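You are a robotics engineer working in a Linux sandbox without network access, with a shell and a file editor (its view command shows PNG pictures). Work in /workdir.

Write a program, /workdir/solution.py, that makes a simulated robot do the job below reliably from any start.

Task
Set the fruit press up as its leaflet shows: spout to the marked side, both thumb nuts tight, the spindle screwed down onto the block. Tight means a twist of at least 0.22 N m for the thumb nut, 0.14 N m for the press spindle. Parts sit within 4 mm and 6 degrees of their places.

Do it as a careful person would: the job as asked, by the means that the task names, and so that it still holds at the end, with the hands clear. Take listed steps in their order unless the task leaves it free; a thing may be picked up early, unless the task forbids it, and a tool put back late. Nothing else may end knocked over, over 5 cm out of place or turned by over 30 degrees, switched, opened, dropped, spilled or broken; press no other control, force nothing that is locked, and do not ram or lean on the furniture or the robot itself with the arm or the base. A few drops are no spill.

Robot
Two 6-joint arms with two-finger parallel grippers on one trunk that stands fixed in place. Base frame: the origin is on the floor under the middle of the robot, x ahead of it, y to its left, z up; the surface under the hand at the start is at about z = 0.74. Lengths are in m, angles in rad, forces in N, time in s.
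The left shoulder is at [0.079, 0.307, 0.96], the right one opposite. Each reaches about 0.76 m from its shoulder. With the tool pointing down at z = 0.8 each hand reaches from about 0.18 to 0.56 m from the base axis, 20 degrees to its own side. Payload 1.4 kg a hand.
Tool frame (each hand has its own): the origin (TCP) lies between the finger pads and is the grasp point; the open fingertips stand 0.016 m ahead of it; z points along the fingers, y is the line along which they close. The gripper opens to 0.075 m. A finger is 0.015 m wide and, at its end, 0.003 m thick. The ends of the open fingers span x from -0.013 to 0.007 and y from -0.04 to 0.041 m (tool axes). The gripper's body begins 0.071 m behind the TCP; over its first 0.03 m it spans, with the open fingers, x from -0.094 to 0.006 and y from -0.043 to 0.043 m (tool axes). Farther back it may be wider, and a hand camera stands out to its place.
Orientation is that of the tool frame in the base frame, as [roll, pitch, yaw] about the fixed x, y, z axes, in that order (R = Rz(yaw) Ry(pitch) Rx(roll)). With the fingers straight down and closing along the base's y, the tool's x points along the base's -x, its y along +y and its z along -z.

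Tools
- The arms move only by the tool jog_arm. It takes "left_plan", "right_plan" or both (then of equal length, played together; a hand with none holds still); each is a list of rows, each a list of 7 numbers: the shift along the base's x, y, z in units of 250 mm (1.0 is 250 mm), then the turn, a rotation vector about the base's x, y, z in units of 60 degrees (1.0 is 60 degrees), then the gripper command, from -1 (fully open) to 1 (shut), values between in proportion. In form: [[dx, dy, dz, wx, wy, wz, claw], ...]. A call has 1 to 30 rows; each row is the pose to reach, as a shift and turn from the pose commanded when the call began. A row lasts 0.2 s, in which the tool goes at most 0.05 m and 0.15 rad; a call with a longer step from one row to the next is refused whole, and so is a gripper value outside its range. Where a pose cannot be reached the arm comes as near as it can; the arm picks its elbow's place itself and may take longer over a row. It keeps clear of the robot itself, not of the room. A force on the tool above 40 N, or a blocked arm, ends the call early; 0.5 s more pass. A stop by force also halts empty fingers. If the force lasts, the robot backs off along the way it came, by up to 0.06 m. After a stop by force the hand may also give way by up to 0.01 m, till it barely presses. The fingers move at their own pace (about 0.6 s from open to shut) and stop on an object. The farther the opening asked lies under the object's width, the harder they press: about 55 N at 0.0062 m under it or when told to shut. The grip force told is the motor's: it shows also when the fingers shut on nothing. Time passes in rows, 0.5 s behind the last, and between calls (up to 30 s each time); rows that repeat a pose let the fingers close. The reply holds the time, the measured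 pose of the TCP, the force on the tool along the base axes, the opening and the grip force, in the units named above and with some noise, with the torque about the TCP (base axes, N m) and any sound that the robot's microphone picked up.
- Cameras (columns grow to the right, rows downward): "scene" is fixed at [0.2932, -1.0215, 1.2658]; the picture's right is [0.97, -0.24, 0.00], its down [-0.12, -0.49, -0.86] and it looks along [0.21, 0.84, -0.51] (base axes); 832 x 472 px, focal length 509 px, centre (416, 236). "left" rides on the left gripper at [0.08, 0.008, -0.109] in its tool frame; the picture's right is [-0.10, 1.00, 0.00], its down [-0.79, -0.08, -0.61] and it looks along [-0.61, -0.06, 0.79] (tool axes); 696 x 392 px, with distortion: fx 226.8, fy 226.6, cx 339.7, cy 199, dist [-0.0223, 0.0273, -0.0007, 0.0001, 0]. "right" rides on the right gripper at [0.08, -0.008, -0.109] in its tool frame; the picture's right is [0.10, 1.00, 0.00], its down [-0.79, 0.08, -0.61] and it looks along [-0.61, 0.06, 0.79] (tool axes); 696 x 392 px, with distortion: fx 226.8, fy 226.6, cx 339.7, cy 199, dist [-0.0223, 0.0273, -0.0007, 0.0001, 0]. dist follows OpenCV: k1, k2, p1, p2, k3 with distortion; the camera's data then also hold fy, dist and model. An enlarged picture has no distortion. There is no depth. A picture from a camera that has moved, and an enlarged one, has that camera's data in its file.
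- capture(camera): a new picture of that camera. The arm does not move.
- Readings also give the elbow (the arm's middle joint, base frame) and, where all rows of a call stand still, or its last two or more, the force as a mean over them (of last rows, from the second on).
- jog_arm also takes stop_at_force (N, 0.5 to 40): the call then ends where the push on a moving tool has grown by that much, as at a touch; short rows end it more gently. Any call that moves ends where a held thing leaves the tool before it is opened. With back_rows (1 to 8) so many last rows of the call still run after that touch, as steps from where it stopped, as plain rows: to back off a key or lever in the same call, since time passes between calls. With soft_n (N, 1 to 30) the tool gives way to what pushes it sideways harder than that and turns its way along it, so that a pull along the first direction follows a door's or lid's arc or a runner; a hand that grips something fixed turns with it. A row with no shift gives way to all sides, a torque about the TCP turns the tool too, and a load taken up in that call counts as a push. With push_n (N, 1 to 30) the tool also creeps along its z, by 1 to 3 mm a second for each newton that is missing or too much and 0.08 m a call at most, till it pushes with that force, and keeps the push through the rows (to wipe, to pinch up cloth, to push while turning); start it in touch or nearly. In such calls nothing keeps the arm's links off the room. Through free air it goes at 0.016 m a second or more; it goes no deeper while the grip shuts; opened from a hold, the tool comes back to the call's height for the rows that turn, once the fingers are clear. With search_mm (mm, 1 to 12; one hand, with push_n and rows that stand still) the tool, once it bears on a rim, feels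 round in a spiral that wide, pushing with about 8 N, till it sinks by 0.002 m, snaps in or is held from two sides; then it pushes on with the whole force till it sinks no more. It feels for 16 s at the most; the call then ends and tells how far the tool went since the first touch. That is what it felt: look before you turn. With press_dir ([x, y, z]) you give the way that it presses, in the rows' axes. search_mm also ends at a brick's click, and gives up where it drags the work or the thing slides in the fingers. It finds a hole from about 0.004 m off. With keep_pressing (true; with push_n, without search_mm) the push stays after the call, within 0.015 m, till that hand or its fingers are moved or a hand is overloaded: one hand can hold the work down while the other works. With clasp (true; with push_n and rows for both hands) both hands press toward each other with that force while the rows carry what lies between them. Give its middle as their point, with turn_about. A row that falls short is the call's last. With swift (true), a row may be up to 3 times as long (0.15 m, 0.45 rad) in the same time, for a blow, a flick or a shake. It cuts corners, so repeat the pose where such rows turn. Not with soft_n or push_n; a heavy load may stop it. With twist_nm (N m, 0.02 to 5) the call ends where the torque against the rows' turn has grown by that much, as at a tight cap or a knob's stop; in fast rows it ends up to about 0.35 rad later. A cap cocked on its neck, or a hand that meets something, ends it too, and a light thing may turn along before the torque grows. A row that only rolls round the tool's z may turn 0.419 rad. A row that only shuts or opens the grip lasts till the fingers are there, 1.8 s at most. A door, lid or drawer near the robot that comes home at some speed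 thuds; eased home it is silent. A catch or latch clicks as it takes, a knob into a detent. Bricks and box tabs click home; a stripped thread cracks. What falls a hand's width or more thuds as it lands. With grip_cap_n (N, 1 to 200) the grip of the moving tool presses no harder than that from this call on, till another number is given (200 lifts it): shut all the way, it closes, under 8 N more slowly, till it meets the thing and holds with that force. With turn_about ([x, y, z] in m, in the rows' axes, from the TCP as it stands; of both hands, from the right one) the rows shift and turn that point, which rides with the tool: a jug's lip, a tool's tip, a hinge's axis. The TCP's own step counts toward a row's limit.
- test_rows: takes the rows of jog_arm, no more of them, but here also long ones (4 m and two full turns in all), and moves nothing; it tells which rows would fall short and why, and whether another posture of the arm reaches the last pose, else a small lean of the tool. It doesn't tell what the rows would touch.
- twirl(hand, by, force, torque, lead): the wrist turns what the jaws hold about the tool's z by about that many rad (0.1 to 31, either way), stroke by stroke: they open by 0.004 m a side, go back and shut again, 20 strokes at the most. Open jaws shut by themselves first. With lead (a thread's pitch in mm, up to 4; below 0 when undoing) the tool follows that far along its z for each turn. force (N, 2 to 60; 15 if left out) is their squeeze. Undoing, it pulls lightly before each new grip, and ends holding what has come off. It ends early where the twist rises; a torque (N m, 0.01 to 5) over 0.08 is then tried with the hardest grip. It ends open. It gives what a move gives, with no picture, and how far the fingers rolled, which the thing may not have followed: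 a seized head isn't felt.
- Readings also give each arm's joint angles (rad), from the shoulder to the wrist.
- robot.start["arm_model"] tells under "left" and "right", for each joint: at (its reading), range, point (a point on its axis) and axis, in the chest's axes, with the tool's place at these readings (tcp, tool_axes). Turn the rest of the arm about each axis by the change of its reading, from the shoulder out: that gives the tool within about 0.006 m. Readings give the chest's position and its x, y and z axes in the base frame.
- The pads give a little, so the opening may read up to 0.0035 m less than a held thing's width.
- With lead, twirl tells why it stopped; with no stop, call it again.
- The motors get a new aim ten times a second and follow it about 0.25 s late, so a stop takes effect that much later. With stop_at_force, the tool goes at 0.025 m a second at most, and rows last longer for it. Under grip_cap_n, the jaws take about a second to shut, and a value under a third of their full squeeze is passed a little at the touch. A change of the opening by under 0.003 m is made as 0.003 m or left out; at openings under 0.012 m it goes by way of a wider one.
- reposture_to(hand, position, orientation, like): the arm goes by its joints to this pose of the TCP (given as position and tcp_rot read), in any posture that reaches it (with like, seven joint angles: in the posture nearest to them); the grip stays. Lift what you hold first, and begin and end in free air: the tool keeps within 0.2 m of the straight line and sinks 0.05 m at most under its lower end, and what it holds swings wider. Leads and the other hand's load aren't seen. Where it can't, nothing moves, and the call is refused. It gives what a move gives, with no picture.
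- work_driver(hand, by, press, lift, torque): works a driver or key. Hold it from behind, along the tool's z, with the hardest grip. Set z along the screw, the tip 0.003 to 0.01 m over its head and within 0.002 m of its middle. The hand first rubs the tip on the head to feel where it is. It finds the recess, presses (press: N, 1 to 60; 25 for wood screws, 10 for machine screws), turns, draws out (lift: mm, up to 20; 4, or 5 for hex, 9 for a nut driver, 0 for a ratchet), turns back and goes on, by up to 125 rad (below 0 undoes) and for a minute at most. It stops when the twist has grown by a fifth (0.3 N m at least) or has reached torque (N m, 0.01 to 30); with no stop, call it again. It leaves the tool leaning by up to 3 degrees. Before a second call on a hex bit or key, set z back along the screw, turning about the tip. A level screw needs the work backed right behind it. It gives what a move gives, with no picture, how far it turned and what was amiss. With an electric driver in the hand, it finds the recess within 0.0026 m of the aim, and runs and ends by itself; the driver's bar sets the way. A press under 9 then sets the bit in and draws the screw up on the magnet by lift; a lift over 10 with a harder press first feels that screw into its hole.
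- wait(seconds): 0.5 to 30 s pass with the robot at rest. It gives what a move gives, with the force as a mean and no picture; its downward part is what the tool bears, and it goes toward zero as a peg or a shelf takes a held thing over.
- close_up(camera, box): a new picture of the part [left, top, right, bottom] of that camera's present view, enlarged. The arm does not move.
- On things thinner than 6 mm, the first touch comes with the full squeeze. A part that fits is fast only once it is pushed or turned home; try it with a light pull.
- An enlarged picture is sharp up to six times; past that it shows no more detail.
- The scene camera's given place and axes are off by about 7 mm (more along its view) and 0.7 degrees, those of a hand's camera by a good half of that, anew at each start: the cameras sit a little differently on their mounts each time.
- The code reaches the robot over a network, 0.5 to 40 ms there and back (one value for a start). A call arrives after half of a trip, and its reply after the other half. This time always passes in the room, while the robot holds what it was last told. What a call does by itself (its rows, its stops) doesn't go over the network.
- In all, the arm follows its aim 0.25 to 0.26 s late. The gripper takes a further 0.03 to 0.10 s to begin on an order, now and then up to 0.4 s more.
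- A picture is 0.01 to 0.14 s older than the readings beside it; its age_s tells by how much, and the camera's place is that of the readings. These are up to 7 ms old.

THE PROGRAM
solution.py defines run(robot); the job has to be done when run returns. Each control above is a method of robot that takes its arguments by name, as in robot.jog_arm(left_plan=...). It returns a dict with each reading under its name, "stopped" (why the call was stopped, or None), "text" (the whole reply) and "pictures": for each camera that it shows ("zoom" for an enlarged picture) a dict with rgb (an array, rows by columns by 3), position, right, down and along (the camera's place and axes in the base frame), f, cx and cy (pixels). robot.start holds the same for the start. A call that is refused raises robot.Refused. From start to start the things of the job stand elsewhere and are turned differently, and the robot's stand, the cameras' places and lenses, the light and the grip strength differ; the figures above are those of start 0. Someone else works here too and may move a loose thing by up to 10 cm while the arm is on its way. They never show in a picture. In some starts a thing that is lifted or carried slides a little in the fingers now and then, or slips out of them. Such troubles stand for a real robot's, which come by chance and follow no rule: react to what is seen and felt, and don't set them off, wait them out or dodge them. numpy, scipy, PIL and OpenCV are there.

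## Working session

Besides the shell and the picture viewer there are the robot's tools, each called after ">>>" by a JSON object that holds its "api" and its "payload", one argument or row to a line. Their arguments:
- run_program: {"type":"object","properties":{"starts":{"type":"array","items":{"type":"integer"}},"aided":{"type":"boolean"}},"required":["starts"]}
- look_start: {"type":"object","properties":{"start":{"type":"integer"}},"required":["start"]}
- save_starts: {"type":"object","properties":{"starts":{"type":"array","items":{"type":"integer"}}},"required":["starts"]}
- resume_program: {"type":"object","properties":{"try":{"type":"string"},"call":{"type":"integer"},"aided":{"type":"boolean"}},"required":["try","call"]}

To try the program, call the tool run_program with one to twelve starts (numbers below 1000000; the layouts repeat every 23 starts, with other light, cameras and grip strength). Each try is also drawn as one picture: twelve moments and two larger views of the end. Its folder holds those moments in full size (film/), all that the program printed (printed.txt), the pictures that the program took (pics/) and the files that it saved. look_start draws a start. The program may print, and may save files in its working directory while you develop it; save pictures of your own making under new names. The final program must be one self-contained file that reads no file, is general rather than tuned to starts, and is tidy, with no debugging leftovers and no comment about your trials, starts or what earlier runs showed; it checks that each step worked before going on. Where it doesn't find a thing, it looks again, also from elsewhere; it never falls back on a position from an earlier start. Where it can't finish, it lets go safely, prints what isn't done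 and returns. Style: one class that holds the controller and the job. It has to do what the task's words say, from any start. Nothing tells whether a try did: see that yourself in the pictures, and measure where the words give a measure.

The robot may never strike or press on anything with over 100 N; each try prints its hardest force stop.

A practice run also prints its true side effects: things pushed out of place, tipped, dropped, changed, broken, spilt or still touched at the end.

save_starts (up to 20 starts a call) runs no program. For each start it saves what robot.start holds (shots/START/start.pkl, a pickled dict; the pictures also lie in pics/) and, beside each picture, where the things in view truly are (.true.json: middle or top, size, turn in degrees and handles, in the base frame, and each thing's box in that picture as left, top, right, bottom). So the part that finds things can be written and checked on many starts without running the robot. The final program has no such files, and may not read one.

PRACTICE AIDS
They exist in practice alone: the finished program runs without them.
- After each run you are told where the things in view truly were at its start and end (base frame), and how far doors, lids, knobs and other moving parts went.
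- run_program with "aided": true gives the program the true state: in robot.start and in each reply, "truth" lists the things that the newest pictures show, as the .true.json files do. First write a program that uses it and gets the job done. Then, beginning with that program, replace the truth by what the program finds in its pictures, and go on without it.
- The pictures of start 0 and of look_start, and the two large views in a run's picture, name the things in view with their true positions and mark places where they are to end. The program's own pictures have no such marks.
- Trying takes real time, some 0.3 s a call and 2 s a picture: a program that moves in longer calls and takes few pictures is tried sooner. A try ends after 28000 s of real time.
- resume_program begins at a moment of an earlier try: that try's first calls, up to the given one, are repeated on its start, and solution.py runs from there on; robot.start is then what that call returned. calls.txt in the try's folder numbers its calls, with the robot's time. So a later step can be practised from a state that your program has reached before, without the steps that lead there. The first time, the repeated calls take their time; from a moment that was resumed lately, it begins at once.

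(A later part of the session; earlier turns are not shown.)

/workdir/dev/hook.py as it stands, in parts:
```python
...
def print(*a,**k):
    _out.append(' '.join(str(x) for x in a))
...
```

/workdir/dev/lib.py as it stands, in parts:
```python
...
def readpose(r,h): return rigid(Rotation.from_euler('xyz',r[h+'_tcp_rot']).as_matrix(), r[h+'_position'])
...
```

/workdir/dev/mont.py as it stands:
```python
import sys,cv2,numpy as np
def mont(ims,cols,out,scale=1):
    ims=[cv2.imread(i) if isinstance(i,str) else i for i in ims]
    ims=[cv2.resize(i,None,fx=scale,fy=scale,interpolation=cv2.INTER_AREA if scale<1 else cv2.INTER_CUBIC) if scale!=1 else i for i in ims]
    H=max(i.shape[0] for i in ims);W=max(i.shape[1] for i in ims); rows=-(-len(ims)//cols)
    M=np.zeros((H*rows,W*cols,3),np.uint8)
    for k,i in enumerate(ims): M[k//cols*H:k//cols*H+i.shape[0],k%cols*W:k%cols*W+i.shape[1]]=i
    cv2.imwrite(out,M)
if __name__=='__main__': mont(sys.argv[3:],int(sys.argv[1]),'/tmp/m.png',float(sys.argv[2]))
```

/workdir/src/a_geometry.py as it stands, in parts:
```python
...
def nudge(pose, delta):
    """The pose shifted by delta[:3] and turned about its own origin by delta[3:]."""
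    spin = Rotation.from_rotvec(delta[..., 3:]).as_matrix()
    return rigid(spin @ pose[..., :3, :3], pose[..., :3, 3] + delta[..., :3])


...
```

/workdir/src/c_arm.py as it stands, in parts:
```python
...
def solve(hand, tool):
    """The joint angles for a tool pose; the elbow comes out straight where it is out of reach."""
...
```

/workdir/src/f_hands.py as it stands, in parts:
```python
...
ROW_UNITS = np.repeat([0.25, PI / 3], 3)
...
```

```bash
cd /workdir && cat runs/011*/dev.txt | cut -c1-200
```

```text
[71 119s] bearing left frame 0.82 [2.4, -0.1, 0.3, 0.0, -0.1, 0.1] 
[72 119s] gauge left pan 0.77 [-2.5, -0.8, -0.9, -2.8, -1.9, -0.4] vs true [0.5, -0.1, -0.8, -2.5, -1.9, -0.0]
[73 119s] bearing right frame 0.77 [-0.0, 0.6, 0.8, -0.1, -0.0, 0.0] 
[74 119s] gauge right pan 0.83 [-3.4, -0.8, 0.0, -2.6, -1.8, 0.9] vs true [-0.3, -0.1, 0.2, -2.4, -1.8, 1.3]
[74 119s] miss pan [3.9, 1.0, -11.8, 2.5, 2.0, -0.4] F [-2.3, 2.1, -1.7] vs true [0.1, -0.0, -0.2, -2.5, -2.0, 0.4]
[80 124s] bearing left frame 0.86 [2.6, -0.2, 0.1, 0.2, -0.1, -0.0] 
[81 124s] gauge left pan 0.76 [0.1, 0.0, -0.3, -0.3, 0.2, -0.5] vs true [0.3, 0.4, -0.4, -0.2, 0.4, -0.5]
[82 124s] bearing right frame 0.75 [0.0, 0.5, 0.6, -0.1, -0.1, 0.0] 
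[83 124s] gauge right pan 0.83 [-0.6, -0.0, 0.8, 0.2, 0.4, 0.8] vs true [-0.4, 0.4, 0.7, 0.3, 0.5, 0.8]
[83 124s] miss pan [-0.2, 0.5, 0.1, 0.1, -0.3, 0.1] F [-1.0, 1.9, -1.5] vs true [0.2, 0.5, -0.1, -0.1, 0.3, -0.1]
[89 128s] bearing left frame 0.71 [1.7, 0.4, 1.2, -0.0, -0.0, 0.1] 
[90 128s] gauge left pan 0.74 [1.1, -0.8, -1.3, 0.1, -0.1, -0.4] vs true [0.3, -2.2, -1.0, 0.3, -0.2, -0.6]
[91 128s] bearing right frame 0.76 [0.6, 0.8, 0.0, -0.0, -0.2, 0.0] 
[92 128s] gauge right pan 0.86 [-0.5, 0.6, 1.0, 0.2, 0.4, 1.1] vs true [-1.2, -0.8, 1.3, 0.4, 0.3, 1.0]
[92 128s] miss pan [-0.0, 0.6, -0.6, -0.1, 0.1, 0.3] F [-1.3, 1.6, -3.8] vs true [-1.0, -1.6, 0.6, 0.1, -0.1, -0.3]
[98 132s] bearing left frame 0.7 [1.4, 0.4, 0.4, 0.0, -0.0, 0.0] 
[99 132s] gauge left pan 0.76 [1.5, -0.5, -0.9, 0.2, -0.0, -0.3] vs true [1.3, -2.3, 0.1, 0.3, -0.1, -0.6]
[100 132s] bearing right frame 0.76 [0.1, 1.0, -0.2, -0.0, -0.1, 0.2] 
[101 132s] gauge right pan 0.85 [-0.6, 1.1, 1.1, 0.3, 0.6, 1.1] vs true [-0.8, -0.6, 2.1, 0.4, 0.4, 0.9]
[101 132s] miss pan [0.5, 0.5, -0.6, -0.1, 0.0, 0.3] F [-3.2, 2.4, -1.2] vs true [-0.5, -1.5, 1.6, 0.1, -0.0, -0.3]
[107 136s] bearing left frame 0.73 [2.0, 0.3, 0.6, 0.1, -0.1, 0.0] 
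[108 136s] gauge left pan 0.75 [1.3, -0.7, -1.6, 0.0, -0.2, -0.2] vs true [0.5, -1.4, -1.2, -0.1, -0.4, -0.2]
[109 136s] bearing right frame 0.77 [-0.2, 0.5, 0.4, -0.1, -0.0, 0.1] 
[110 136s] gauge right pan 0.84 [0.1, -0.3, 0.2, 0.3, 0.2, 1.2] vs true [-0.7, -1.0, 0.6, 0.1, -0.0, 1.2]
[110 136s] miss pan [-1.8, 1.1, -0.7, 0.2, 0.4, -0.1] F [-0.2, 1.0, -2.0] vs true [-0.2, -1.1, -0.3, -0.2, -0.4, 0.1]
[116 140s] bearing left frame 0.84 [2.8, -0.4, 0.5, 0.1, -0.1, 0.0] 
[117 140s] gauge left pan 0.76 [-0.2, 0.3, -0.9, 0.1, 0.1, -0.4] vs true [0.4, -0.0, -0.3, 0.1, 0.2, -0.6]
[118 140s] bearing right frame 0.75 [-0.2, 0.4, 0.5, -0.1, -0.0, 0.1] 
[119 140s] gauge right pan 0.83 [-0.8, -0.1, 0.2, 0.5, 0.2, 0.7] vs true [-0.2, -0.5, 0.8, 0.5, 0.4, 0.6]
[119 140s] miss pan [0.5, -0.9, 2.1, -0.2, -0.2, 0.2] F [0.9, -0.1, -2.6] vs true [0.5, -0.1, -0.1, 0.2, 0.2, -0.2]
[125 145s] miss pan [-1.2, 0.1, -15.4, 0.1, 0.4, 0.2] F [-0.1, 0.0, -1.2] vs true [0.2, -0.1, -0.6, -0.1, -0.4, -0.2]
[126 146s] miss pan [-1.4, 0.9, -13.2, 0.4, 0.6, 0.2] F [0.5, 0.0, -1.0] vs true [0.4, -0.9, -0.8, -0.4, -0.6, -0.2]
[127 148s] miss pan [0.9, -0.5, -3.5, -0.2, -0.2, 0.1] F [-1.6, 1.9, -1.4] vs true [0.1, -0.5, -1.5, 0.2, 0.2, -0.1]
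[128 149s] miss pan [0.6, -0.8, -0.4, -0.4, -0.3, 0.1] F [-0.8, 0.5, -1.5] vs true [0.4, -0.2, -0.6, 0.4, 0.3, -0.1]
[129 150s] miss pan [-1.4, 1.1, -0.4, 0.4, 0.2, -0.3] F [0.9, 0.2, 1.0] vs true [0.4, -0.1, -1.6, -0.4, -0.2, 0.3]
[130 150s] bearing left frame 0.69 [2.0, 1.1, 0.4, 0.0, -0.1, 0.2] 
[131 150s] gauge left pan 0.77 [0.8, -1.3, 0.0, 0.2, -0.2, -0.4] vs true [1.2, -1.4, -1.5, -0.2, -0.4, -0.2]
[132 150s] bearing right frame 0.74 [0.4, 0.6, -0.3, -0.0, -0.1, 0.0] 
[133 150s] gauge right pan 0.83 [-0.9, -0.2, 2.7, 0.4, 0.2, 0.8] vs true [-0.6, -0.3, 1.1, 0.0, -0.0, 1.1]
[133 150s] miss pan [-1.2, 1.4, -1.6, 0.5, 0.4, -0.1] F [0.9, 0.2, 1.0] vs true [0.2, -0.4, -0.4, -0.5, -0.4, 0.1]
[137 155s] bearing left frame 0.78 [1.9, 0.2, 0.1, 0.1, 0.0, 0.2] 
[138 155s] gauge left pan 0.82 [1.8, 1.4, -1.0, 0.4, 0.3, -0.1] vs true [0.5, 0.4, -0.9, -0.0, 0.1, -0.1]
[139 155s] bearing right frame 0.75 [0.2, 0.5, 0.1, 0.0, -0.1, 0.0] 
[140 155s] gauge right pan 0.8 [0.6, 0.8, 0.7, 0.6, 0.7, 0.9] vs true [-0.7, -0.2, 0.8, 0.2, 0.5, 1.0]
[140 155s] seated pan ([1.2, -0.4, 0.7, -0.0, 0.2, 0.2], 'vs true [0.2, 0.6, -0.3, -0.0, 0.2, 0.2]', 'z', np.float64(0.0257))
True
SNAP 140 pan
[140 155s] plan basket right at [0.0476 0.     0.076 ] cost 0.92 final tilt 40 40 heading 71 60
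[143 165s] look right basket 0.72 [2.0, -2.6, 0.3, 0.2, 0.1, 0.0] vs true [2.0, -2.6, 0.3, 0.2, 0.1, 0.0]
[145 166s] look right basket 0.7 [-0.4, 2.0, -0.2, 0.1, 0.0, 0.0] vs true [1.5, -0.6, 0.0, 0.2, 0.1, 0.0]
[154 176s] took right basket 0.0093 0.0093
[155 176s] hold right basket 0.71 [-0.3, -4.0, 1.2, 0.0, -0.7, -0.0] 
[165 194s] bearing right frame 0.78 [3.7, -1.7, -0.0, 0.2, -0.2, -0.2] 
[166 194s] gauge right basket 0.72 [-3.9, 2.0, -0.1, -0.1, 0.4, 0.0] vs true [-1.4, -0.2, 0.9, 0.0, 0.5, 5.2]
[167 194s] bearing left frame 0.73 [-0.2, -2.1, -0.1, 0.0, -0.1, -0.1] 
[168 194s] gauge left basket 0.76 [-3.3, 2.5, -0.5, 0.1, 0.4, 0.0] vs true [-0.8, 0.3, 0.6, 0.2, 0.5, 5.2]
[168 194s] miss basket [3.0, -2.6, -10.9, -0.1, -0.5, -0.2] F [-1.6, -0.8, -3.7] vs true [-0.8, 0.2, 0.6, 0.1, 0.5, 5.2]
[174 199s] bearing right frame 0.71 [2.0, -2.2, 1.0, -0.0, 0.0, -0.2] 
[175 199s] gauge right basket 0.7 [0.7, -0.2, -0.7, 0.1, -0.2, -0.0] vs true [0.3, 0.2, -0.2, 0.1, -0.0, 5.1]
[176 199s] bearing left frame 0.71 [-0.7, -1.8, 0.0, -0.1, -0.1, 0.1] 
[177 199s] gauge left basket 0.73 [0.1, -0.5, -0.1, 0.1, 0.1, -0.0] vs true [-0.2, -0.1, 0.4, 0.1, 0.3, 5.1]
[177 199s] miss basket [0.3, 0.8, 2.4, -0.1, -0.1, -0.1] F [-0.7, -0.2, -4.5] vs true [-0.1, -0.1, 0.2, 0.1, 0.1, 5.1]
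[183 203s] bearing right frame 0.7 [1.9, -2.1, 0.6, 0.1, -0.0, -0.2] 
[184 203s] gauge right basket 0.72 [0.5, 0.5, 0.0, 0.0, -0.1, -0.0] vs true [0.6, -0.8, 0.7, -0.1, 0.1, 4.9]
[185 203s] bearing left frame 0.7 [-0.8, -1.7, 0.1, -0.1, -0.1, 0.1] 
[186 203s] gauge left basket 0.74 [0.0, 0.4, -0.4, 0.1, 0.1, -0.0] vs true [0.1, -0.9, 0.2, -0.0, 0.3, 4.9]
[186 203s] miss basket [0.0, 1.5, 1.2, 0.1, -0.2, 0.1] F [4.7, 3.9, -4.7] vs true [0.2, -0.9, 0.5, -0.1, 0.2, 4.9]
[192 207s] bearing right frame 0.77 [1.9, -0.4, 0.4, 0.1, -0.3, -0.2] 
[193 207s] gauge right basket 0.7 [0.7, -1.6, 0.3, -0.1, 0.1, -0.0] vs true [0.1, -0.3, 0.7, -0.1, 0.2, 5.2]
[194 207s] bearing left frame 0.72 [-0.5, -1.7, 0.2, -0.0, -0.1, 0.1] 
[195 207s] gauge left basket 0.73 [1.3, -1.8, -0.1, -0.0, 0.0, -0.0] vs true [0.7, -0.5, 0.4, -0.0, 0.1, 5.2]
[195 207s] miss basket [-0.1, 0.8, -0.0, 0.1, -0.2, -0.2] F [-0.3, -0.9, -4.0] vs true [0.3, -0.2, 0.7, -0.1, 0.2, 5.2]
[201 211s] bearing right frame 0.73 [1.5, -0.4, 0.6, 0.1, -0.1, -0.0] 
[202 211s] gauge right basket 0.7 [-0.1, -0.2, -0.1, -0.1, -0.1, -0.0] vs true [0.3, -0.8, 1.1, -0.1, -0.1, 5.2]
[203 211s] bearing left frame 0.7 [-0.1, -1.8, -0.1, -0.0, -0.1, 0.0] 
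[204 211s] gauge left basket 0.73 [-0.2, -0.0, -0.3, 0.0, 0.0, -0.0] vs true [0.2, -0.6, 1.0, -0.0, 0.0, 5.2]
[204 211s] miss basket [0.9, 0.3, -0.4, 0.1, 0.0, -0.2] F [0.6, -0.3, -6.4] vs true [0.3, -0.7, 1.0, -0.1, -0.0, 5.2]
[210 215s] bearing right frame 0.72 [0.4, -0.4, 1.1, -0.0, 0.0, -0.1] 
[211 215s] gauge right basket 0.71 [1.0, -0.2, -0.5, 0.1, -0.2, -0.0] vs true [0.8, 0.3, 0.5, -0.1, 0.2, 5.1]
[212 215s] bearing left frame 0.72 [-0.1, -1.8, -0.1, -0.0, -0.0, -0.0] 
[213 215s] gauge left basket 0.74 [-0.1, -0.1, 0.3, 0.1, 0.1, -0.0] vs true [-0.3, 0.5, 1.3, -0.0, 0.5, 5.1]
[213 215s] miss basket [1.9, 0.6, 1.8, 0.1, -0.3, -0.1] F [2.6, 1.7, -3.9] vs true [0.3, 0.0, 0.9, -0.1, 0.3, 5.1]
[219 220s] miss basket [0.8, 0.8, -17.7, 0.0, -0.1, -0.1] F [-0.4, -0.9, -3.9] vs true [1.4, -1.1, 0.4, -0.0, 0.1, 5.1]
[220 221s] miss basket [-0.6, -0.9, -18.3, -0.3, 0.2, 0.1] F [-1.0, -1.3, -3.9] vs true [0.8, -1.5, -0.0, 0.3, -0.2, 4.9]
[221 223s] miss basket [-0.8, -1.3, -13.9, -0.1, 0.2, -0.1] F [-0.5, 0.0, -3.3] vs true [1.0, -1.1, -0.5, 0.1, -0.2, 5.1]
[222 224s] miss basket [-0.4, -0.5, -8.1, -0.1, -0.0, -0.0] F [-0.6, -0.6, -2.5] vs true [0.7, -1.9, -0.3, 0.1, 0.0, 5.0]
[223 225s] miss basket [-0.6, -0.2, -0.1, -0.2, 0.2, -0.1] F [-0.1, -0.7, -0.6] vs true [0.8, -1.2, -0.3, 0.2, -0.2, 5.1]
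[224 226s] miss basket [-0.9, -0.5, 0.1, -0.3, 0.3, 0.3] F [1.0, -0.3, 3.1] vs true [1.1, -0.9, -0.9, 0.3, -0.3, 4.7]
[225 226s] bearing right frame 0.78 [1.2, -0.7, -0.2, 0.1, 0.1, -0.1] 
[226 226s] gauge right basket 0.71 [-0.1, 0.6, 1.0, -0.2, -0.1, -0.0] vs true [1.0, -0.3, 0.1, 0.1, -0.4, 4.7]
[227 226s] bearing left frame 0.7 [-0.2, -1.6, -0.2, 0.0, -0.0, 0.0] 
[228 226s] gauge left basket 0.75 [-0.6, 0.6, 1.0, 0.0, -0.0, 0.0] vs true [0.5, -0.3, 0.1, 0.3, -0.3, 4.7]
[228 226s] miss basket [-0.5, -1.0, -0.9, -0.2, 0.4, 0.3] F [1.0, -0.3, 3.1] vs true [0.7, -0.4, 0.1, 0.2, -0.4, 4.7]
[232 231s] bearing right frame 0.65 [0.7, -2.7, 0.2, -0.1, 0.1, -0.2] 
[233 231s] gauge right basket 0.76 [0.9, 1.3, -0.7, 0.1, 0.2, 0.0] vs true [0.6, 0.3, -0.4, 0.3, 0.0, 4.7]
[234 231s] bearing left frame 0.71 [-0.1, -1.6, -0.3, 0.0, -0.0, 0.0] 
[235 231s] gauge left basket 0.78 [0.2, 0.4, -0.0, -0.2, 0.3, 0.0] vs true [-0.1, -0.6, 0.3, 0.1, 0.1, 4.7]
[235 231s] seated basket ([-0.3, 0.9, 0.6, 0.2, 0.1, -0.3], 'vs true [-0.1, -0.5, 0.2, 0.2, 0.1, 4.7]', 'z', np.float64(0.0302))
SNAP 235 basket
[235 231s] plan plate left at [0.     0.     0.0235] cost 1.3 final tilt 30 30 heading 29 -30
[238 240s] look left plate 0.68 [1.7, -0.9, 0.6, 0.1, -0.0, 0.0] vs true [1.7, -0.9, 0.6, 0.1, -0.0, 0.0]
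[240 241s] look left plate 0.7 [0.7, -0.4, -0.3, 0.0, 0.1, 0.0] vs true [2.3, -1.2, 0.2, 0.1, 0.0, 0.0]
[249 251s] took left plate 0.0246 0.0246
[250 251s] hold left plate 0.73 [-0.0, 0.3, 0.7, -0.2, -0.1, -0.0] 
[257 265s] bearing left frame 0.73 [1.0, 0.0, 0.3, 0.2, 0.0, 0.1] 
[258 265s] gauge left plate 0.74 [-1.2, 0.4, -0.3, -0.1, 0.1, 0.0] vs true [0.8, -0.2, -0.2, 0.0, 0.2, -0.2]
[259 265s] bearing right frame 0.74 [-1.7, -0.6, -0.3, 0.0, -0.1, -0.1] 
[260 265s] gauge right plate 0.72 [-0.3, 1.4, -0.8, -0.2, 0.2, 0.0] vs true [1.7, 0.7, -0.7, -0.0, 0.3, -0.2]
[260 265s] miss plate [2.2, -0.5, -11.6, 0.0, -0.3, 0.3] F [-3.0, 1.5, -1.4] vs true [0.8, -0.2, -0.2, -0.0, 0.3, -0.3]
[266 270s] bearing left frame 0.74 [0.9, -0.1, 0.1, 0.3, 0.1, 0.1] 
[267 270s] gauge left plate 0.72 [-0.1, 0.3, 0.3, 0.0, 0.0, -0.0] vs true [0.7, -0.3, 0.0, 0.1, -0.1, -0.0]
[268 270s] bearing right frame 0.75 [-1.6, -0.7, -0.4, 0.0, -0.1, -0.0] 
[269 270s] gauge right plate 0.68 [1.0, 1.0, -0.3, -0.2, 0.1, -0.0] vs true [1.7, 0.5, -0.6, -0.1, -0.0, -0.0]
[269 270s] miss plate [-0.8, 0.6, -0.7, 0.0, 0.0, 0.0] F [0.6, -1.1, -0.6] vs true [0.8, -0.3, -0.0, -0.0, -0.0, -0.0]
[275 274s] bearing left frame 0.72 [0.6, -0.9, 0.3, 0.2, 0.0, -0.0] 
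[276 274s] gauge left plate 0.72 [0.2, 0.7, -0.2, 0.2, 0.0, -0.0] vs true [-0.1, -0.5, -0.0, 0.2, -0.0, -0.8]
[277 274s] bearing right frame 0.74 [-1.6, -0.8, -0.4, -0.0, -0.1, -0.1] 
[278 274s] gauge right plate 0.65 [1.3, 1.4, -0.8, -0.0, 0.1, -0.0] vs true [1.0, 0.2, -0.6, -0.1, 0.1, -0.8]
[278 274s] miss plate [-0.1, -0.2, 1.3, -0.0, -0.0, -0.1] F [3.3, -2.3, 0.0] vs true [0.1, -0.5, -0.1, 0.0, 0.0, -0.9]
[279 276s] miss plate [0.1, -1.3, -22.4, -0.2, -0.0, 0.1] F [0.7, -1.3, 0.1] vs true [1.0, 0.6, -0.4, 0.2, 0.0, -0.1]
[280 277s] miss plate [-0.2, 0.1, -22.0, 0.1, 0.1, 0.1] F [-0.5, 0.7, -1.1] vs true [0.3, -0.8, -0.8, -0.1, -0.1, -0.1]
[281 278s] miss plate [-1.2, -0.5, -19.3, 0.2, 0.3, 0.0] F [4.2, -2.8, 0.5] vs true [1.3, 0.8, -0.4, -0.2, -0.3, -0.0]
[282 279s] miss plate [0.2, 0.1, -12.6, 0.1, 0.2, 0.2] F [-1.6, -0.1, -0.3] vs true [0.8, -0.8, -0.2, -0.1, -0.2, -1.2]
[283 281s] miss plate [-0.7, 1.1, -3.6, 0.1, 0.1, 0.0] F [-5.7, 5.2, -1.7] vs true [0.7, -0.8, -0.1, -0.1, -0.1, -1.0]
[284 282s] miss plate [-0.6, 0.6, 0.7, 0.1, 0.0, -0.2] F [0.6, -0.3, 2.4] vs true [0.6, -0.3, -0.4, -0.1, -0.0, -0.8]
[285 282s] bearing left frame 0.74 [0.2, -0.9, -0.0, 0.3, 0.1, 0.0] 
[286 282s] gauge left plate 0.76 [0.2, 0.0, 0.5, -0.3, -0.3, 0.0] vs true [0.9, -0.3, 0.0, -0.4, -0.3, -0.8]
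[287 282s] bearing right frame 0.75 [-1.1, -0.8, -0.8, -0.0, -0.0, -0.1] 
[288 282s] gauge right plate 0.81 [0.8, 0.9, 0.4, -0.3, 1.0, -0.0] vs true [1.4, 0.7, 0.0, -0.4, 1.0, -0.8]
[288 282s] miss plate [-0.6, 0.3, 0.0, 0.2, -0.2, -0.2] F [0.6, -0.3, 2.4] vs true [0.7, 0.0, 0.2, -0.2, 0.2, -0.8]
[292 287s] bearing left frame 0.77 [-0.1, -0.7, 0.2, 0.2, 0.0, -0.1] 
[293 287s] gauge left plate 0.66 [-1.4, -1.2, -0.6, 0.1, -0.4, 0.0] vs true [0.5, -0.1, 0.0, -0.1, -0.4, -0.7]
[294 287s] bearing right frame 0.78 [-1.5, -1.1, -0.5, -0.0, -0.1, -0.1] 
[295 287s] gauge right plate 0.75 [-0.4, -0.2, -1.1, 0.5, -0.1, 0.0] vs true [1.5, 0.9, -0.5, 0.3, -0.0, -0.7]
[295 287s] seated plate ([0.5, -0.3, -0.2, 0.0, -0.2, 0.3], 'vs true [0.5, 0.0, 0.1, 0.0, -0.2, -0.7]', 'z', np.float64(0.0921))
SNAP 295 plate
[295 287s] plan block right at [0.   0.   0.02] cost 1.77 final tilt 30 30 heading 51 30
[298 296s] look right block 0.89 [0.4, -1.2, -1.0, 0.1, -0.2, 0.0] vs true [0.4, -1.2, -1.0, 0.1, -0.2, 0.0]
[300 297s] look right block 0.87 [0.3, 0.1, -0.2, 0.2, -0.0, 0.1] vs true [0.7, -1.1, -1.2, 0.3, -0.2, 0.1]
[308 306s] took right block 0.0462 0.0462
[309 306s] hold right block 0.84 [0.9, -0.5, 0.8, 0.2, -0.1, -0.0] 
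[315 316s] bearing right frame 0.76 [0.6, -1.6, -0.5, -0.1, -0.0, -0.2] 
[316 316s] gauge right block 0.83 [-0.7, 1.4, 0.5, 0.3, 0.2, -0.0] vs true [0.1, -0.4, 0.8, 0.4, 0.1, -0.8]
[317 316s] bearing left frame 0.79 [-1.5, -2.5, 0.1, -0.1, 0.0, -0.1] 
[318 316s] gauge left block 0.81 [-1.3, 1.5, 0.1, 0.1, 1.1, 0.0] vs true [-0.5, -0.3, 0.4, 0.2, 1.0, -0.8]
[318 316s] miss block [0.6, -1.5, -13.6, -0.2, -0.3, -0.2] F [-0.6, -0.9, -0.1] vs true [-0.2, -0.5, 0.7, 0.2, 0.3, -0.8]
[324 321s] bearing right frame 0.73 [0.4, -1.2, 0.6, -0.1, 0.0, 0.0] 
[325 321s] gauge right block 0.84 [0.3, -0.3, -1.0, 0.1, -0.3, -0.0] vs true [0.3, -0.2, 0.0, 0.1, -0.3, -0.9]
[326 321s] bearing left frame 0.79 [-1.4, -2.0, -0.3, -0.1, 0.0, -0.1] 
[327 321s] gauge left block 0.81 [-1.2, 1.0, 1.1, -0.5, 0.1, 0.0] vs true [-1.2, 1.1, 2.1, -0.5, 0.1, -0.9]
[327 321s] miss block [-0.7, 0.4, 1.8, 0.1, 0.1, -0.1] F [2.6, 1.1, -0.1] vs true [0.2, -0.4, 0.3, -0.1, -0.1, -0.9]
[333 325s] bearing right frame 0.73 [1.1, -2.4, 0.2, -0.1, 0.1, -0.0] 
[334 325s] gauge right block 0.81 [-0.5, 1.5, 0.2, 0.2, -0.2, -0.0] vs true [0.1, 0.2, -0.0, 0.3, -0.1, -1.2]
[335 325s] bearing left frame 0.81 [-1.5, -1.9, -0.4, -0.0, 0.0, -0.1] 
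[336 325s] gauge left block 0.82 [-1.5, 2.1, 1.4, -0.3, 0.5, 0.0] vs true [-0.9, 0.8, 1.2, -0.2, 0.6, -1.2]
[336 325s] miss block [0.6, 0.1, -0.1, -0.1, -0.2, 0.2] F [-3.1, -1.5, -0.9] vs true [-0.1, -0.1, 0.2, 0.1, 0.2, -1.2]
[342 329s] bearing right frame 0.75 [1.3, -2.6, 0.1, -0.1, 0.1, -0.1] 
[343 329s] gauge right block 0.79 [-0.1, 0.3, -0.0, 0.1, -0.3, -0.0] vs true [-0.2, 0.3, 0.6, -0.0, -0.1, -0.9]
[344 329s] bearing left frame 0.8 [-1.6, -1.8, -0.4, -0.0, 0.1, -0.1] 
[345 329s] gauge left block 0.81 [-1.3, 1.3, 1.5, -0.5, 0.2, -0.0] vs true [-1.4, 1.2, 2.2, -0.7, 0.4, -0.9]
[345 329s] miss block [0.9, 0.9, 2.3, 0.2, -0.1, -0.0] F [2.0, 2.4, 1.3] vs true [-0.4, 0.1, 0.8, -0.2, 0.1, -1.0]
[351 333s] bearing right frame 0.75 [1.1, -1.5, -0.1, -0.0, -0.1, -0.1] 
[352 333s] gauge right block 0.82 [0.9, -0.7, 0.0, 0.1, -0.0, -0.0] vs true [0.5, -0.1, 0.2, 0.1, -0.1, -1.1]
[353 333s] bearing left frame 0.78 [-1.7, -2.0, -0.3, -0.1, 0.1, -0.1] 
[354 333s] gauge left block 0.8 [-0.6, 0.3, 1.3, -0.4, 0.4, -0.0] vs true [-1.0, 0.9, 1.4, -0.4, 0.4, -1.1]
[354 333s] miss block [-0.6, 0.2, -1.3, 0.0, -0.1, 0.1] F [1.2, 1.2, 0.5] vs true [0.1, -0.2, 0.3, -0.0, 0.1, -1.1]
[360 337s] bearing right frame 0.76 [0.8, -1.1, 0.4, -0.0, -0.1, -0.1] 
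[361 337s] gauge right block 0.83 [0.7, -0.2, -0.7, 0.2, -0.1, -0.0] vs true [-0.5, -0.1, 0.2, 0.2, -0.1, -0.9]
[362 337s] bearing left frame 0.8 [-1.2, -1.9, -0.2, -0.1, -0.0, -0.1] 
[363 337s] gauge left block 0.78 [-0.2, 1.1, 1.1, -0.2, 0.3, -0.0] vs true [-1.5, 1.2, 1.9, -0.2, 0.4, -0.9]
[363 337s] miss block [-1.1, 0.1, -1.2, -0.1, -0.1, -0.0] F [6.4, 3.9, 0.4] vs true [-0.4, -0.1, 0.3, 0.1, 0.1, -1.0]
[369 342s] miss block [-2.2, -0.5, -18.9, -0.2, 0.2, -0.1] F [-3.7, -3.3, 0.0] vs true [0.7, 0.5, -0.1, 0.2, -0.2, -0.9]
[370 343s] miss block [0.3, -0.2, -11.2, 0.1, 0.1, -0.2] F [1.8, 1.4, -0.4] vs true [-0.8, 1.2, 0.2, -0.1, -0.1, -0.8]
[371 344s] miss block [0.7, 0.5, -8.8, 0.2, -0.1, -0.1] F [-2.1, -1.4, -1.1] vs true [-0.2, 0.5, -0.1, -0.2, 0.1, -0.9]
[372 345s] miss block [-0.5, -1.0, -6.5, -0.2, -0.0, 0.3] F [1.0, 1.2, 0.9] vs true [-0.0, 1.0, -0.5, 0.2, 0.0, -1.3]
[373 347s] miss block [-1.4, -0.9, 0.2, -0.3, 0.4, 0.2] F [3.6, 2.7, 3.5] vs true [0.9, 0.9, -0.1, 0.3, -0.4, -1.2]
[374 347s] bearing right frame 0.72 [0.8, -0.5, -0.4, -0.0, -0.1, 0.1] 
[375 347s] gauge right block 0.88 [0.4, -0.3, 0.5, -0.1, -0.6, -0.0] vs true [1.3, 0.5, 0.4, 0.2, -1.0, -1.2]
[376 347s] bearing left frame 0.8 [-1.2, -1.9, -0.2, -0.1, 0.0, -0.1] 
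[377 347s] gauge left block 0.79 [-0.5, -0.9, 0.3, -0.2, 0.5, 0.0] vs true [0.4, -0.1, 0.2, 0.0, 0.1, -1.2]
[377 347s] miss block [-1.0, -0.1, -0.6, 0.0, 0.8, 0.2] F [3.6, 2.7, 3.5] vs true [0.5, 0.1, 0.7, -0.0, -0.8, -1.2]
[381 352s] bearing right frame 0.73 [0.0, -0.1, -0.3, -0.0, -0.1, -0.1] 
[382 352s] gauge right block 0.84 [1.0, 0.2, -0.6, 0.2, 0.2, 0.0] vs true [1.3, 0.7, 0.2, 0.3, -0.6, -1.1]
[383 352s] bearing left frame 0.8 [-1.4, -1.8, -0.2, -0.1, 0.0, -0.1] 
[384 352s] gauge left block 0.86 [-0.0, -0.3, -0.4, -0.2, 0.6, -0.0] vs true [0.2, 0.2, 0.3, -0.0, -0.2, -1.1]
[384 352s] seated block ([0.9, 0.2, 0.5, 0.1, -0.4, -0.1], 'vs true [0.4, 0.2, 0.6, 0.1, -0.4, -1.1]', 'z', np.float64(0.1046))
SNAP 384 block
[384 352s] plan beam right at [0.    0.    0.012] cost 2.14 final tilt 45 45 heading 17 90
[387 361s] look right beam 0.85 [1.2, -1.6, 0.6, 0.1, -0.4, -0.4] vs true [1.2, -1.6, 0.6, 0.1, -0.4, -0.4]
[389 363s] look right beam 0.8 [1.6, 1.2, -0.1, 0.0, -0.1, 0.4] vs true [2.8, -0.4, 0.4, 0.1, -0.5, -0.0]
[399 373s] took right beam 0.036 0.036
[400 373s] hold right beam 0.76 [-0.6, -0.2, 0.7, -0.0, -0.4, -0.2] 
[407 388s] bearing right frame 0.0 [0.0, 0.0, 0.0, 0.0, 0.0, 0.0] 
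[408 388s] gauge right beam 0.69 [-0.1, -0.3, -0.1, -0.1, 0.3, -0.0] vs true [1.1, -1.3, 2.4, 0.2, 0.6, 0.4]
[409 388s] bearing left frame 0.8 [-2.4, -2.0, -1.1, 0.0, 0.0, -0.0] 
[410 388s] gauge left beam 0.87 [0.2, 0.2, -1.8, -0.7, -0.5, -0.2] vs true [1.3, -0.8, 0.7, -0.4, -0.2, 0.2]
[410 388s] miss beam [0.2, -1.4, -9.0, 0.1, -0.3, -0.4] F [-3.3, -1.6, -5.2] vs true [0.8, -0.6, 1.0, -0.1, 0.3, 0.4]
[416 392s] bearing right frame 0.0 [0.0, 0.0, 0.0, 0.0, 0.0, 0.0] 
[417 392s] gauge right beam 0.68 [-0.0, -0.6, 0.8, 0.0, 0.5, 0.1] vs true [0.6, -1.4, 2.1, -0.1, 0.5, 0.2]
[418 392s] bearing left frame 0.81 [-2.3, -1.8, -0.3, 0.0, 0.0, 0.1] 
[419 392s] gauge left beam 0.88 [0.5, 0.2, -1.4, -0.3, -0.4, -0.1] vs true [1.2, -0.6, -0.1, -0.4, -0.4, -0.1]
[419 392s] miss beam [0.4, -0.7, 1.7, 0.2, -0.2, -0.1] F [5.5, 2.4, -2.4] vs true [0.6, -0.3, 0.3, -0.2, 0.2, 0.1]
[425 396s] bearing right frame 0.0 [0.0, 0.0, 0.0, 0.0, 0.0, 0.0] 
[426 396s] gauge right beam 0.67 [0.0, -1.1, 1.9, 0.2, 0.2, 0.1] vs true [1.2, -2.6, 1.7, 0.3, 0.2, 0.0]
[427 396s] bearing left frame 0.83 [-2.5, -2.2, -0.3, 0.0, 0.0, -0.0] 
[428 396s] gauge left beam 0.87 [-0.3, 0.5, -0.0, -0.3, -0.5, -0.2] vs true [0.9, -1.0, -0.2, -0.2, -0.6, -0.3]
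[428 396s] miss beam [0.2, -1.0, 0.2, -0.1, 0.1, 0.1] F [2.8, 0.5, -3.9] vs true [0.8, -1.0, -0.2, 0.1, -0.1, -0.1]
[434 400s] bearing right frame 0.0 [0.0, 0.0, 0.0, 0.0, 0.0, 0.0] 
[435 400s] gauge right beam 0.65 [0.4, -1.6, 1.6, 0.1, 0.5, 0.1] vs true [1.5, -2.5, 1.9, -0.0, 0.7, 0.0]
[436 400s] bearing left frame 0.82 [-2.3, -2.0, -0.6, 0.0, 0.0, 0.0] 
[437 400s] gauge left beam 0.88 [0.1, 0.5, 0.4, -0.3, -0.7, -0.1] vs true [1.2, -0.5, 0.7, -0.4, -0.5, -0.2]
[437 400s] miss beam [0.9, -0.4, 0.4, 0.1, -0.3, 0.0] F [-3.1, -1.0, -5.1] vs true [1.1, -0.6, 0.6, -0.1, 0.3, -0.0]
[443 405s] bearing right frame 0.0 [0.0, 0.0, 0.0, 0.0, 0.0, 0.0] 
[444 405s] gauge right beam 0.62 [0.0, -1.0, 1.1, -0.0, 0.3, 0.3] vs true [1.2, -2.3, 1.3, -0.1, 0.4, 0.3]
[445 405s] bearing left frame 0.83 [-1.7, -1.8, -0.3, 0.1, -0.0, 0.0] 
[446 405s] gauge left beam 0.87 [-0.1, 0.4, -0.3, -0.2, -0.7, -0.0] vs true [1.1, -0.9, -0.1, -0.3, -0.6, -0.1]
[446 405s] miss beam [1.1, -0.1, 2.0, 0.2, 0.0, -0.1] F [1.0, 0.1, -4.4] vs true [0.9, -0.9, 0.0, -0.2, -0.0, 0.1]
[452 409s] bearing right frame 0.0 [0.0, 0.0, 0.0, 0.0, 0.0, 0.0] 
[453 409s] gauge right beam 0.69 [0.9, -2.3, 2.0, 0.5, 0.2, -0.3] vs true [2.2, -2.4, 1.8, 0.6, -0.1, -0.4]
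[454 409s] bearing left frame 0.82 [-1.7, -1.8, -0.2, 0.1, -0.0, 0.1] 
[455 409s] gauge left beam 0.88 [0.1, 0.1, 0.3, -0.2, -0.7, -0.3] vs true [1.3, -0.1, 0.0, -0.2, -1.0, -0.4]
[455 409s] miss beam [-0.2, 0.2, -3.0, -0.2, 0.4, 0.2] F [0.8, 0.3, -3.0] vs true [1.2, -0.2, -0.0, 0.2, -0.4, -0.2]
[461 414s] miss beam [-0.5, 0.8, -38.2, 0.2, 0.1, 0.1] F [2.8, 1.5, -3.7] vs true [0.5, 0.2, 1.2, -0.2, -0.1, -0.1]
[462 415s] miss beam [0.3, 0.0, -34.4, 0.2, 0.0, -0.0] F [4.8, 1.5, -3.2] vs true [-0.3, 1.0, 1.4, -0.2, -0.0, 0.0]
[463 416s] miss beam [0.5, 0.5, -29.9, 0.2, -0.1, 0.1] F [-0.6, -0.6, -4.5] vs true [0.5, 0.5, 0.9, -0.2, 0.1, -0.1]
[464 417s] miss beam [-0.8, 0.2, -27.6, 0.0, 0.2, 0.0] F [3.0, 1.2, -3.1] vs true [0.8, 0.8, 0.6, -0.0, -0.2, -0.0]
[465 419s] miss beam [0.5, -0.5, -16.3, 0.2, 0.1, -0.0] F [0.5, 0.6, -3.9] vs true [-0.5, 1.5, 0.3, -0.2, -0.1, 0.0]
[466 420s] miss beam [0.2, 0.6, -10.0, -0.1, 0.1, 0.0] F [1.7, 0.9, -2.5] vs true [0.8, 0.4, 1.0, 0.1, -0.1, -0.0]
[467 421s] miss beam [0.0, -0.6, -4.2, -0.1, 0.4, -0.0] F [6.7, 1.4, -3.2] vs true [-0.0, 0.6, 0.2, 0.1, -0.4, 0.0]
[468 423s] miss beam [-0.5, 0.4, -0.7, -0.2, 0.2, 0.1] F [2.2, 0.6, -1.8] vs true [1.5, -0.4, -0.3, 0.2, -0.2, -0.1]
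[469 423s] bearing right frame 0.68 [2.0, -0.9, 0.6, 0.1, -0.0, 0.1] 
[470 423s] gauge right beam 0.79 [-1.4, -0.5, 0.7, 0.1, 0.9, 0.2] vs true [0.1, -1.0, 0.4, 0.3, 0.6, 0.0]
[471 423s] bearing left frame 0.81 [-2.0, -1.7, 0.5, 0.0, 0.1, 0.0] 
[472 423s] gauge left beam 0.88 [-0.3, -0.6, -0.3, -0.3, -0.5, -0.2] vs true [1.1, -1.0, -0.6, -0.1, -0.7, -0.3]
[472 423s] miss beam [0.8, 0.5, -1.3, -0.2, -0.2, 0.0] F [2.2, 0.6, -1.8] vs true [0.2, -0.5, 0.3, 0.2, 0.2, -0.0]
[476 428s] bearing right frame 0.64 [2.0, -2.5, -2.4, -0.1, -0.1, -0.1] 
[477 428s] gauge right beam 0.84 [1.6, -1.5, 3.6, 0.6, 0.1, -0.2] vs true [0.7, -0.2, 3.4, 0.7, 0.2, -0.3]
[478 428s] bearing left frame 0.81 [-2.0, -1.7, 0.5, -0.0, 0.1, 0.0] 
[479 428s] gauge left beam 0.9 [1.9, -1.2, -0.2, 0.0, -0.6, -0.2] vs true [1.1, 0.0, -0.4, 0.1, -0.4, -0.3]
[479 428s] seated beam ([-0.7, -0.2, 3.4, 0.4, -0.0, -0.1], 'vs true [0.3, 0.8, 2.4, 0.4, -0.0, -0.1]', 'z', np.float64(0.1584))
SNAP 479 beam
[479 428s] plan nut 1 left at [0.     0.     0.0155] cost 2.12 final tilt 50 50 heading -68 -45
[482 437s] look left nut 1 0.86 [2.1, 2.1, -1.9, -0.3, -0.1, -0.1] vs true [2.1, 2.1, -1.9, -0.3, -0.1, -0.1]
[484 439s] look left nut 1 0.82 [-1.1, -0.2, 0.1, -0.2, -0.2, 0.2] vs true [1.0, 1.9, -1.8, -0.4, -0.2, 0.1]
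[490 446s] took left nut 1 0.0309 0.0309
[491 446s] hold left nut 1 0.83 [-0.5, 0.6, 0.8, 0.0, 0.3, -0.3] 
[499 460s] bearing left frame 0.65 [-0.7, -0.2, -0.5, -0.0, 0.1, 0.0] 
[500 460s] gauge left nut 1 0.86 [1.5, 1.3, 0.5, 0.3, -0.4, -0.1] vs true [-1.6, 2.3, 0.2, 0.3, -0.8, 2.0]
[501 460s] bearing right frame 0.73 [-1.5, 0.5, -0.9, -0.0, 0.1, 0.1] 
[502 460s] gauge right nut 1 0.81 [2.4, -0.8, 0.8, 1.2, 0.3, -1.5] vs true [-0.7, 0.2, 0.5, 1.2, -0.2, 0.6]
[502 460s] miss nut 1 [-3.5, -0.1, -13.9, -0.5, 0.7, 0.9] F [-0.4, -0.1, -0.6] vs true [-0.5, 1.1, -0.1, 0.5, -0.7, 1.1]
[508 465s] bearing left frame 0.75 [-0.9, -0.4, 0.4, 0.0, -0.0, -0.0] 
[509 465s] gauge left nut 1 0.86 [-0.6, 1.6, -0.6, -0.3, -0.2, 0.2] vs true [-1.0, 1.6, 0.1, -0.2, -0.0, 1.1]
[510 465s] bearing right frame 0.76 [-1.1, 1.0, 0.0, 0.0, 0.0, 0.1] 
[511 465s] gauge right nut 1 0.79 [0.2, 0.0, -1.5, 0.5, 0.2, -0.9] vs true [-0.2, -0.1, -0.8, 0.6, 0.3, 0.1]
[511 465s] miss nut 1 [0.1, -0.6, 2.0, -0.0, -0.1, 0.6] F [0.6, 1.0, 0.5] vs true [-0.1, 0.6, 0.0, 0.0, 0.1, 0.4]
[517 469s] bearing left frame 0.74 [-0.2, -0.8, -0.3, 0.0, 0.0, 0.0] 
[518 469s] gauge left nut 1 0.85 [-2.1, 2.0, 0.8, -0.1, -0.1, 0.7] vs true [-1.4, 3.1, 0.8, -0.1, -0.6, 0.8]
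[519 469s] bearing right frame 0.72 [-1.3, 1.2, 0.0, 0.0, 0.0, 0.1] 
[520 469s] gauge right nut 1 0.8 [0.3, -0.5, -1.1, 0.5, -0.1, -0.7] vs true [1.0, 0.6, -1.2, 0.5, -0.6, -0.5]
[520 469s] miss nut 1 [-0.6, 0.9, -2.2, -0.1, 0.5, 0.1] F [0.2, -0.1, 0.8] vs true [0.6, 1.1, 0.2, 0.1, -0.5, -0.1]
[526 473s] bearing left frame 0.75 [-1.0, 0.1, 0.2, 0.0, 0.0, 0.1] 
[527 473s] gauge left nut 1 0.86 [-0.6, 0.7, 0.1, -0.2, -0.2, 0.3] vs true [0.5, 1.6, 0.3, -0.2, -0.3, 1.1]
[528 473s] bearing right frame 0.8 [-1.1, 0.9, -0.0, 0.0, 0.0, 0.1] 
[529 473s] gauge right nut 1 0.79 [-0.6, -0.0, -0.9, 0.8, 0.1, -0.5] vs true [0.5, 0.9, -0.6, 0.8, -0.0, 0.3]
[529 473s] miss nut 1 [1.2, 0.7, 0.7, -0.0, 0.2, 0.5] F [-6.0, 1.9, -1.4] vs true [0.8, 1.3, 0.3, 0.0, -0.2, 0.5]
[535 477s] bearing left frame 0.74 [-0.7, -1.0, -0.1, -0.0, -0.0, 0.0] 
[536 477s] gauge left nut 1 0.84 [-0.2, 0.7, 0.3, -0.3, 0.0, 0.8] vs true [-1.2, 2.4, 0.5, -0.2, -0.1, 0.9]
[537 477s] bearing right frame 0.78 [-1.2, 0.9, 0.0, 0.0, 0.0, 0.1] 
[538 477s] gauge right nut 1 0.79 [1.1, -0.3, -1.2, 0.4, 0.1, 0.0] vs true [0.0, 1.4, -0.9, 0.5, -0.0, 0.1]
[538 477s] miss nut 1 [-0.7, 0.6, -0.3, 0.1, 0.0, -0.3] F [2.7, -1.7, -0.7] vs true [-0.3, 1.4, 0.3, -0.1, -0.0, 0.3]
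[544 481s] bearing left frame 0.71 [-0.4, 0.2, 0.0, 0.0, 0.0, 0.1] 
[545 481s] gauge left nut 1 0.88 [-1.2, -0.3, 0.1, -0.2, -0.1, 0.4] vs true [-0.5, 1.7, -0.0, -0.1, -0.2, 0.2]
[546 481s] bearing right frame 0.76 [-1.2, 1.1, 0.0, 0.0, 0.0, 0.1] 
[547 481s] gauge right nut 1 0.82 [-0.3, -1.0, -1.3, 0.7, 0.1, -0.3] vs true [0.4, 1.0, -1.4, 0.8, -0.0, -0.5]
[547 481s] miss nut 1 [0.8, 1.0, 0.1, -0.1, 0.1, 0.3] F [1.4, 0.3, 0.8] vs true [0.2, 1.0, -0.1, 0.1, -0.1, -0.3]
[553 486s] miss nut 1 [-1.0, 1.2, -10.2, 0.1, 0.5, 0.1] F [4.8, -1.8, 0.2] vs true [1.0, 0.8, 0.2, -0.1, -0.5, -0.1]
[554 487s] miss nut 1 [0.9, -0.5, -4.4, 0.0, -0.1, -0.0] F [-4.0, 1.1, -0.8] vs true [0.1, 0.5, -0.6, -0.0, 0.1, 0.0]
[555 488s] miss nut 1 [-0.4, -1.1, -2.1, 0.2, -0.2, 0.0] F [-0.2, -0.7, 0.2] vs true [0.4, 1.1, 0.1, -0.2, 0.2, 1.0]
[556 489s] miss nut 1 [-0.2, 0.2, -2.1, 0.5, 0.3, -0.3] F [-0.4, 1.5, 3.9] vs true [0.2, -0.2, 0.1, -0.5, -0.3, 1.3]
[557 489s] bearing left frame 0.8 [-0.3, -0.3, -0.3, 0.1, 0.0, 0.1] 
[558 489s] gauge left nut 1 0.86 [-1.3, 2.2, 0.2, 0.6, 0.1, 0.3] vs true [-1.1, 2.0, 0.3, 0.1, -0.2, 1.6]
[559 489s] bearing right frame 0.0 [0.0, 0.0, 0.0, 0.0, 0.0, 0.0] 
[560 489s] gauge right nut 1 0.82 [-1.4, 0.8, -0.6, 1.3, 0.6, -0.7] vs true [-1.2, 0.6, -0.4, 0.8, 0.4, 0.6]
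[560 489s] miss nut 1 [0.5, -1.4, -2.2, -0.3, 0.1, 0.1] F [-0.4, 1.5, 3.9] vs true [-0.5, 1.4, 0.2, 0.3, -0.1, 0.9]
[564 494s] bearing left frame 0.77 [0.3, 1.3, 0.5, -0.0, 0.1, 0.1] 
[565 494s] gauge left nut 1 0.83 [0.9, -1.9, -0.4, -0.7, -0.7, -0.7] vs true [0.2, -0.6, -0.1, -0.4, -0.6, -0.7]
[566 494s] bearing right frame 0.0 [0.0, 0.0, 0.0, 0.0, 0.0, 0.0] 
[567 494s] gauge right nut 1 0.87 [0.3, 0.4, -1.3, 0.4, -0.7, -0.6] vs true [-0.4, 1.6, -0.9, 0.7, -0.6, -0.6]
[567 494s] seated nut 1 ([-0.2, -0.3, 2.3, -0.0, -0.6, -0.6], 'vs true [-0.2, -0.3, 0.3, -0.0, -0.6, -0.6]', 'z', np.float64(0.1863))
SNAP 567 nut 1
real 561 sim 494.2 calls 567 in calls 536
```

```bash
cd /workdir/dev; cat > rlog.py <<'P'
import pickle,glob,json,cv2,numpy as np,os
def load(run):
    run=glob.glob(f'/workdir/runs/{run}*')[0]
    log=pickle.load(open(run+'/log.pkl','rb'))
    files=sorted(glob.glob(run+'/pics/*.png'),key=lambda f:int(os.path.basename(f).split('_')[0]))
    k=sum(len(l['r']['pictures']) for l in log); files=files[len(files)-k:]
    i=0; last=None
    for l in log:
        if 'left_position' in l['r']: last=l['r']
        l['read']=last
        for c,p in l['r']['pictures'].items():
            p['file']=files[i]; i+=1; l['pic']=p
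    return log
P
python - <<'P'
from lib import *
L=load('011_start2'); h='right'
aim=None
for l in L:
    r=l['r']
    if not(318<l['n']<372) or h+'_plan' not in l['args']: continue
    R=readpose(r,h); q=solve(h,R)
    if aim is None: aim=R; q0=q
    else: aim=nudge(aim,np.array(l['args'][h+'_plan'][-1][:6])*ROW_UNITS)
    f=lambda v:' '.join(f'{x*1000:5.0f}' for x in v)
    print(l['n'],len(l['args'][h+'_plan']),'aim',f(solve(h,aim)-q0),'| q',f(q-q0),'| F',r[h+'_contact_force'])
P
```

```text
319 4 aim     0     0     0     0     0     0 | q     0     0     0     0     0     0 | F [0.7, 0.0, 0.9]
320 1 aim     2    -2     8    -9     8     2 | q    -0     1     7    -7     7     0 | F [-5.4, -3.3, -0.2]
321 1 aim     4    -4     9   -12    10     4 | q     3     2     7    -7    13     2 | F [-2.3, -2.0, -1.1]
322 1 aim     2    -8    11   -15     5     4 | q     3     1     6   -11    13     1 | F [2.3, 1.1, 1.0]
323 1 aim     1   -11    12   -13     0     5 | q     1     2     7   -11     8     0 | F [2.6, 1.1, -0.1]
328 1 aim     2   -12     8    -6    -0     7 | q     2     2     6   -10     9     1 | F [1.1, -0.2, -0.1]
329 1 aim     2   -14     3     0    -1     9 | q    -0     2     5    -4    10     4 | F [-5.9, -2.9, -2.1]
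330 1 aim     4   -16     0     1    -4     7 | q     5     0    -1    -2     9     7 | F [6.8, 4.3, 0.5]
331 1 aim     2   -16     3    -1    -5     3 | q     4    -2     6    -6     6     4 | F [6.6, 3.9, 0.3]
332 1 aim     0   -14    -1     2    -3     1 | q    -1    -2     6    -4     6     4 | F [-3.1, -1.5, -0.9]
337 1 aim     1   -14    -1    -0    -2    -3 | q     1    -2     5    -4     7     5 | F [0.7, 0.7, -0.3]
338 1 aim    -0   -13    -1    -3    -1    -8 | q     1    -1     2    -1     7    -3 | F [-1.4, -0.7, -1.0]
339 1 aim    -1   -13     3    -9    -0    -6 | q     3    -3     0    -8     9    -3 | F [7.0, 5.8, 0.7]
340 1 aim    -4   -12     9    -8    -1    -4 | q    -0    -2     4    -8     8    -2 | F [3.9, 3.4, 0.4]
341 1 aim    -4   -11    11    -7    -1    -2 | q    -1    -1    13   -11     7    -3 | F [2.0, 2.4, 1.3]
346 1 aim    -4   -10     1    -1    -2    -1 | q    -1    -2    12    -7     6    -3 | F [-2.0, -1.6, -0.7]
347 1 aim    -4    -8    -7     1    -2     0 | q    -0    -2     7    -6     8     2 | F [0.9, 1.0, 0.0]
348 1 aim    -5    -7   -10     1    -5    -4 | q    -4     1    -6    -1     3    -1 | F [-7.8, -4.4, -2.1]
349 1 aim    -3    -8    -0    -3    -2    -5 | q    -3    -1    -2    -8     3    -0 | F [0.7, 0.9, -0.4]
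350 1 aim    -1    -7     5    -1     1    -7 | q    -0     0    -1    -2     8     1 | F [1.2, 1.2, 0.5]
355 1 aim    -0   -10    15   -10     1    -8 | q     0     1    11   -10     7    -6 | F [2.1, 1.5, 0.6]
356 1 aim     0   -13    13   -10     2    -2 | q     1    -0    14   -13    11    -1 | F [0.7, 0.2, -1.0]
357 1 aim    -0   -15     8    -8    -1    -2 | q     1     0    10   -11    10    -1 | F [2.9, 2.9, 0.8]
358 1 aim     0   -17     6    -8    -4    -1 | q     2     0    11   -12     9    -2 | F [0.4, -0.4, -1.2]
359 1 aim    -0   -19     4    -6    -6     1 | q     0    -2     1    -3     6    -1 | F [6.4, 3.9, 0.4]
364 1 aim     2   -23    15   -14    -2     2 | q     1    -9    15   -13     5    -1 | F [1.9, 1.4, 0.1]
365 1 aim     5   -20    12   -12     4     3 | q     1    -9    16   -14     5    -1 | F [1.8, 1.4, 0.5]
366 1 aim     7   -16     8    -9    10     4 | q     3    -8    16   -14    12     5 | F [-1.9, -0.9, -0.2]
367 1 aim     7   -13     4    -6     8    -1 | q     4    -8    14   -13    12     4 | F [-0.4, -0.3, -0.2]
368 1 aim     7   -11     2    -4     6    -5 | q     5    -8     8    -6    13    -2 | F [1.4, 0.8, -0.7]
369 3 aim     5    -6    14   -20     3    -3 | q     1    -2     9   -16     9    -2 | F [-3.7, -3.3, 0.0]
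370 4 aim     7    -5    35   -36     5    -1 | q     4    -1    36   -40    10    -3 | F [1.8, 1.4, -0.4]
371 3 aim     6    -3    36   -39     5     3 | q     4     2    39   -42    11    -2 | F [-2.1, -1.4, -1.1]
```

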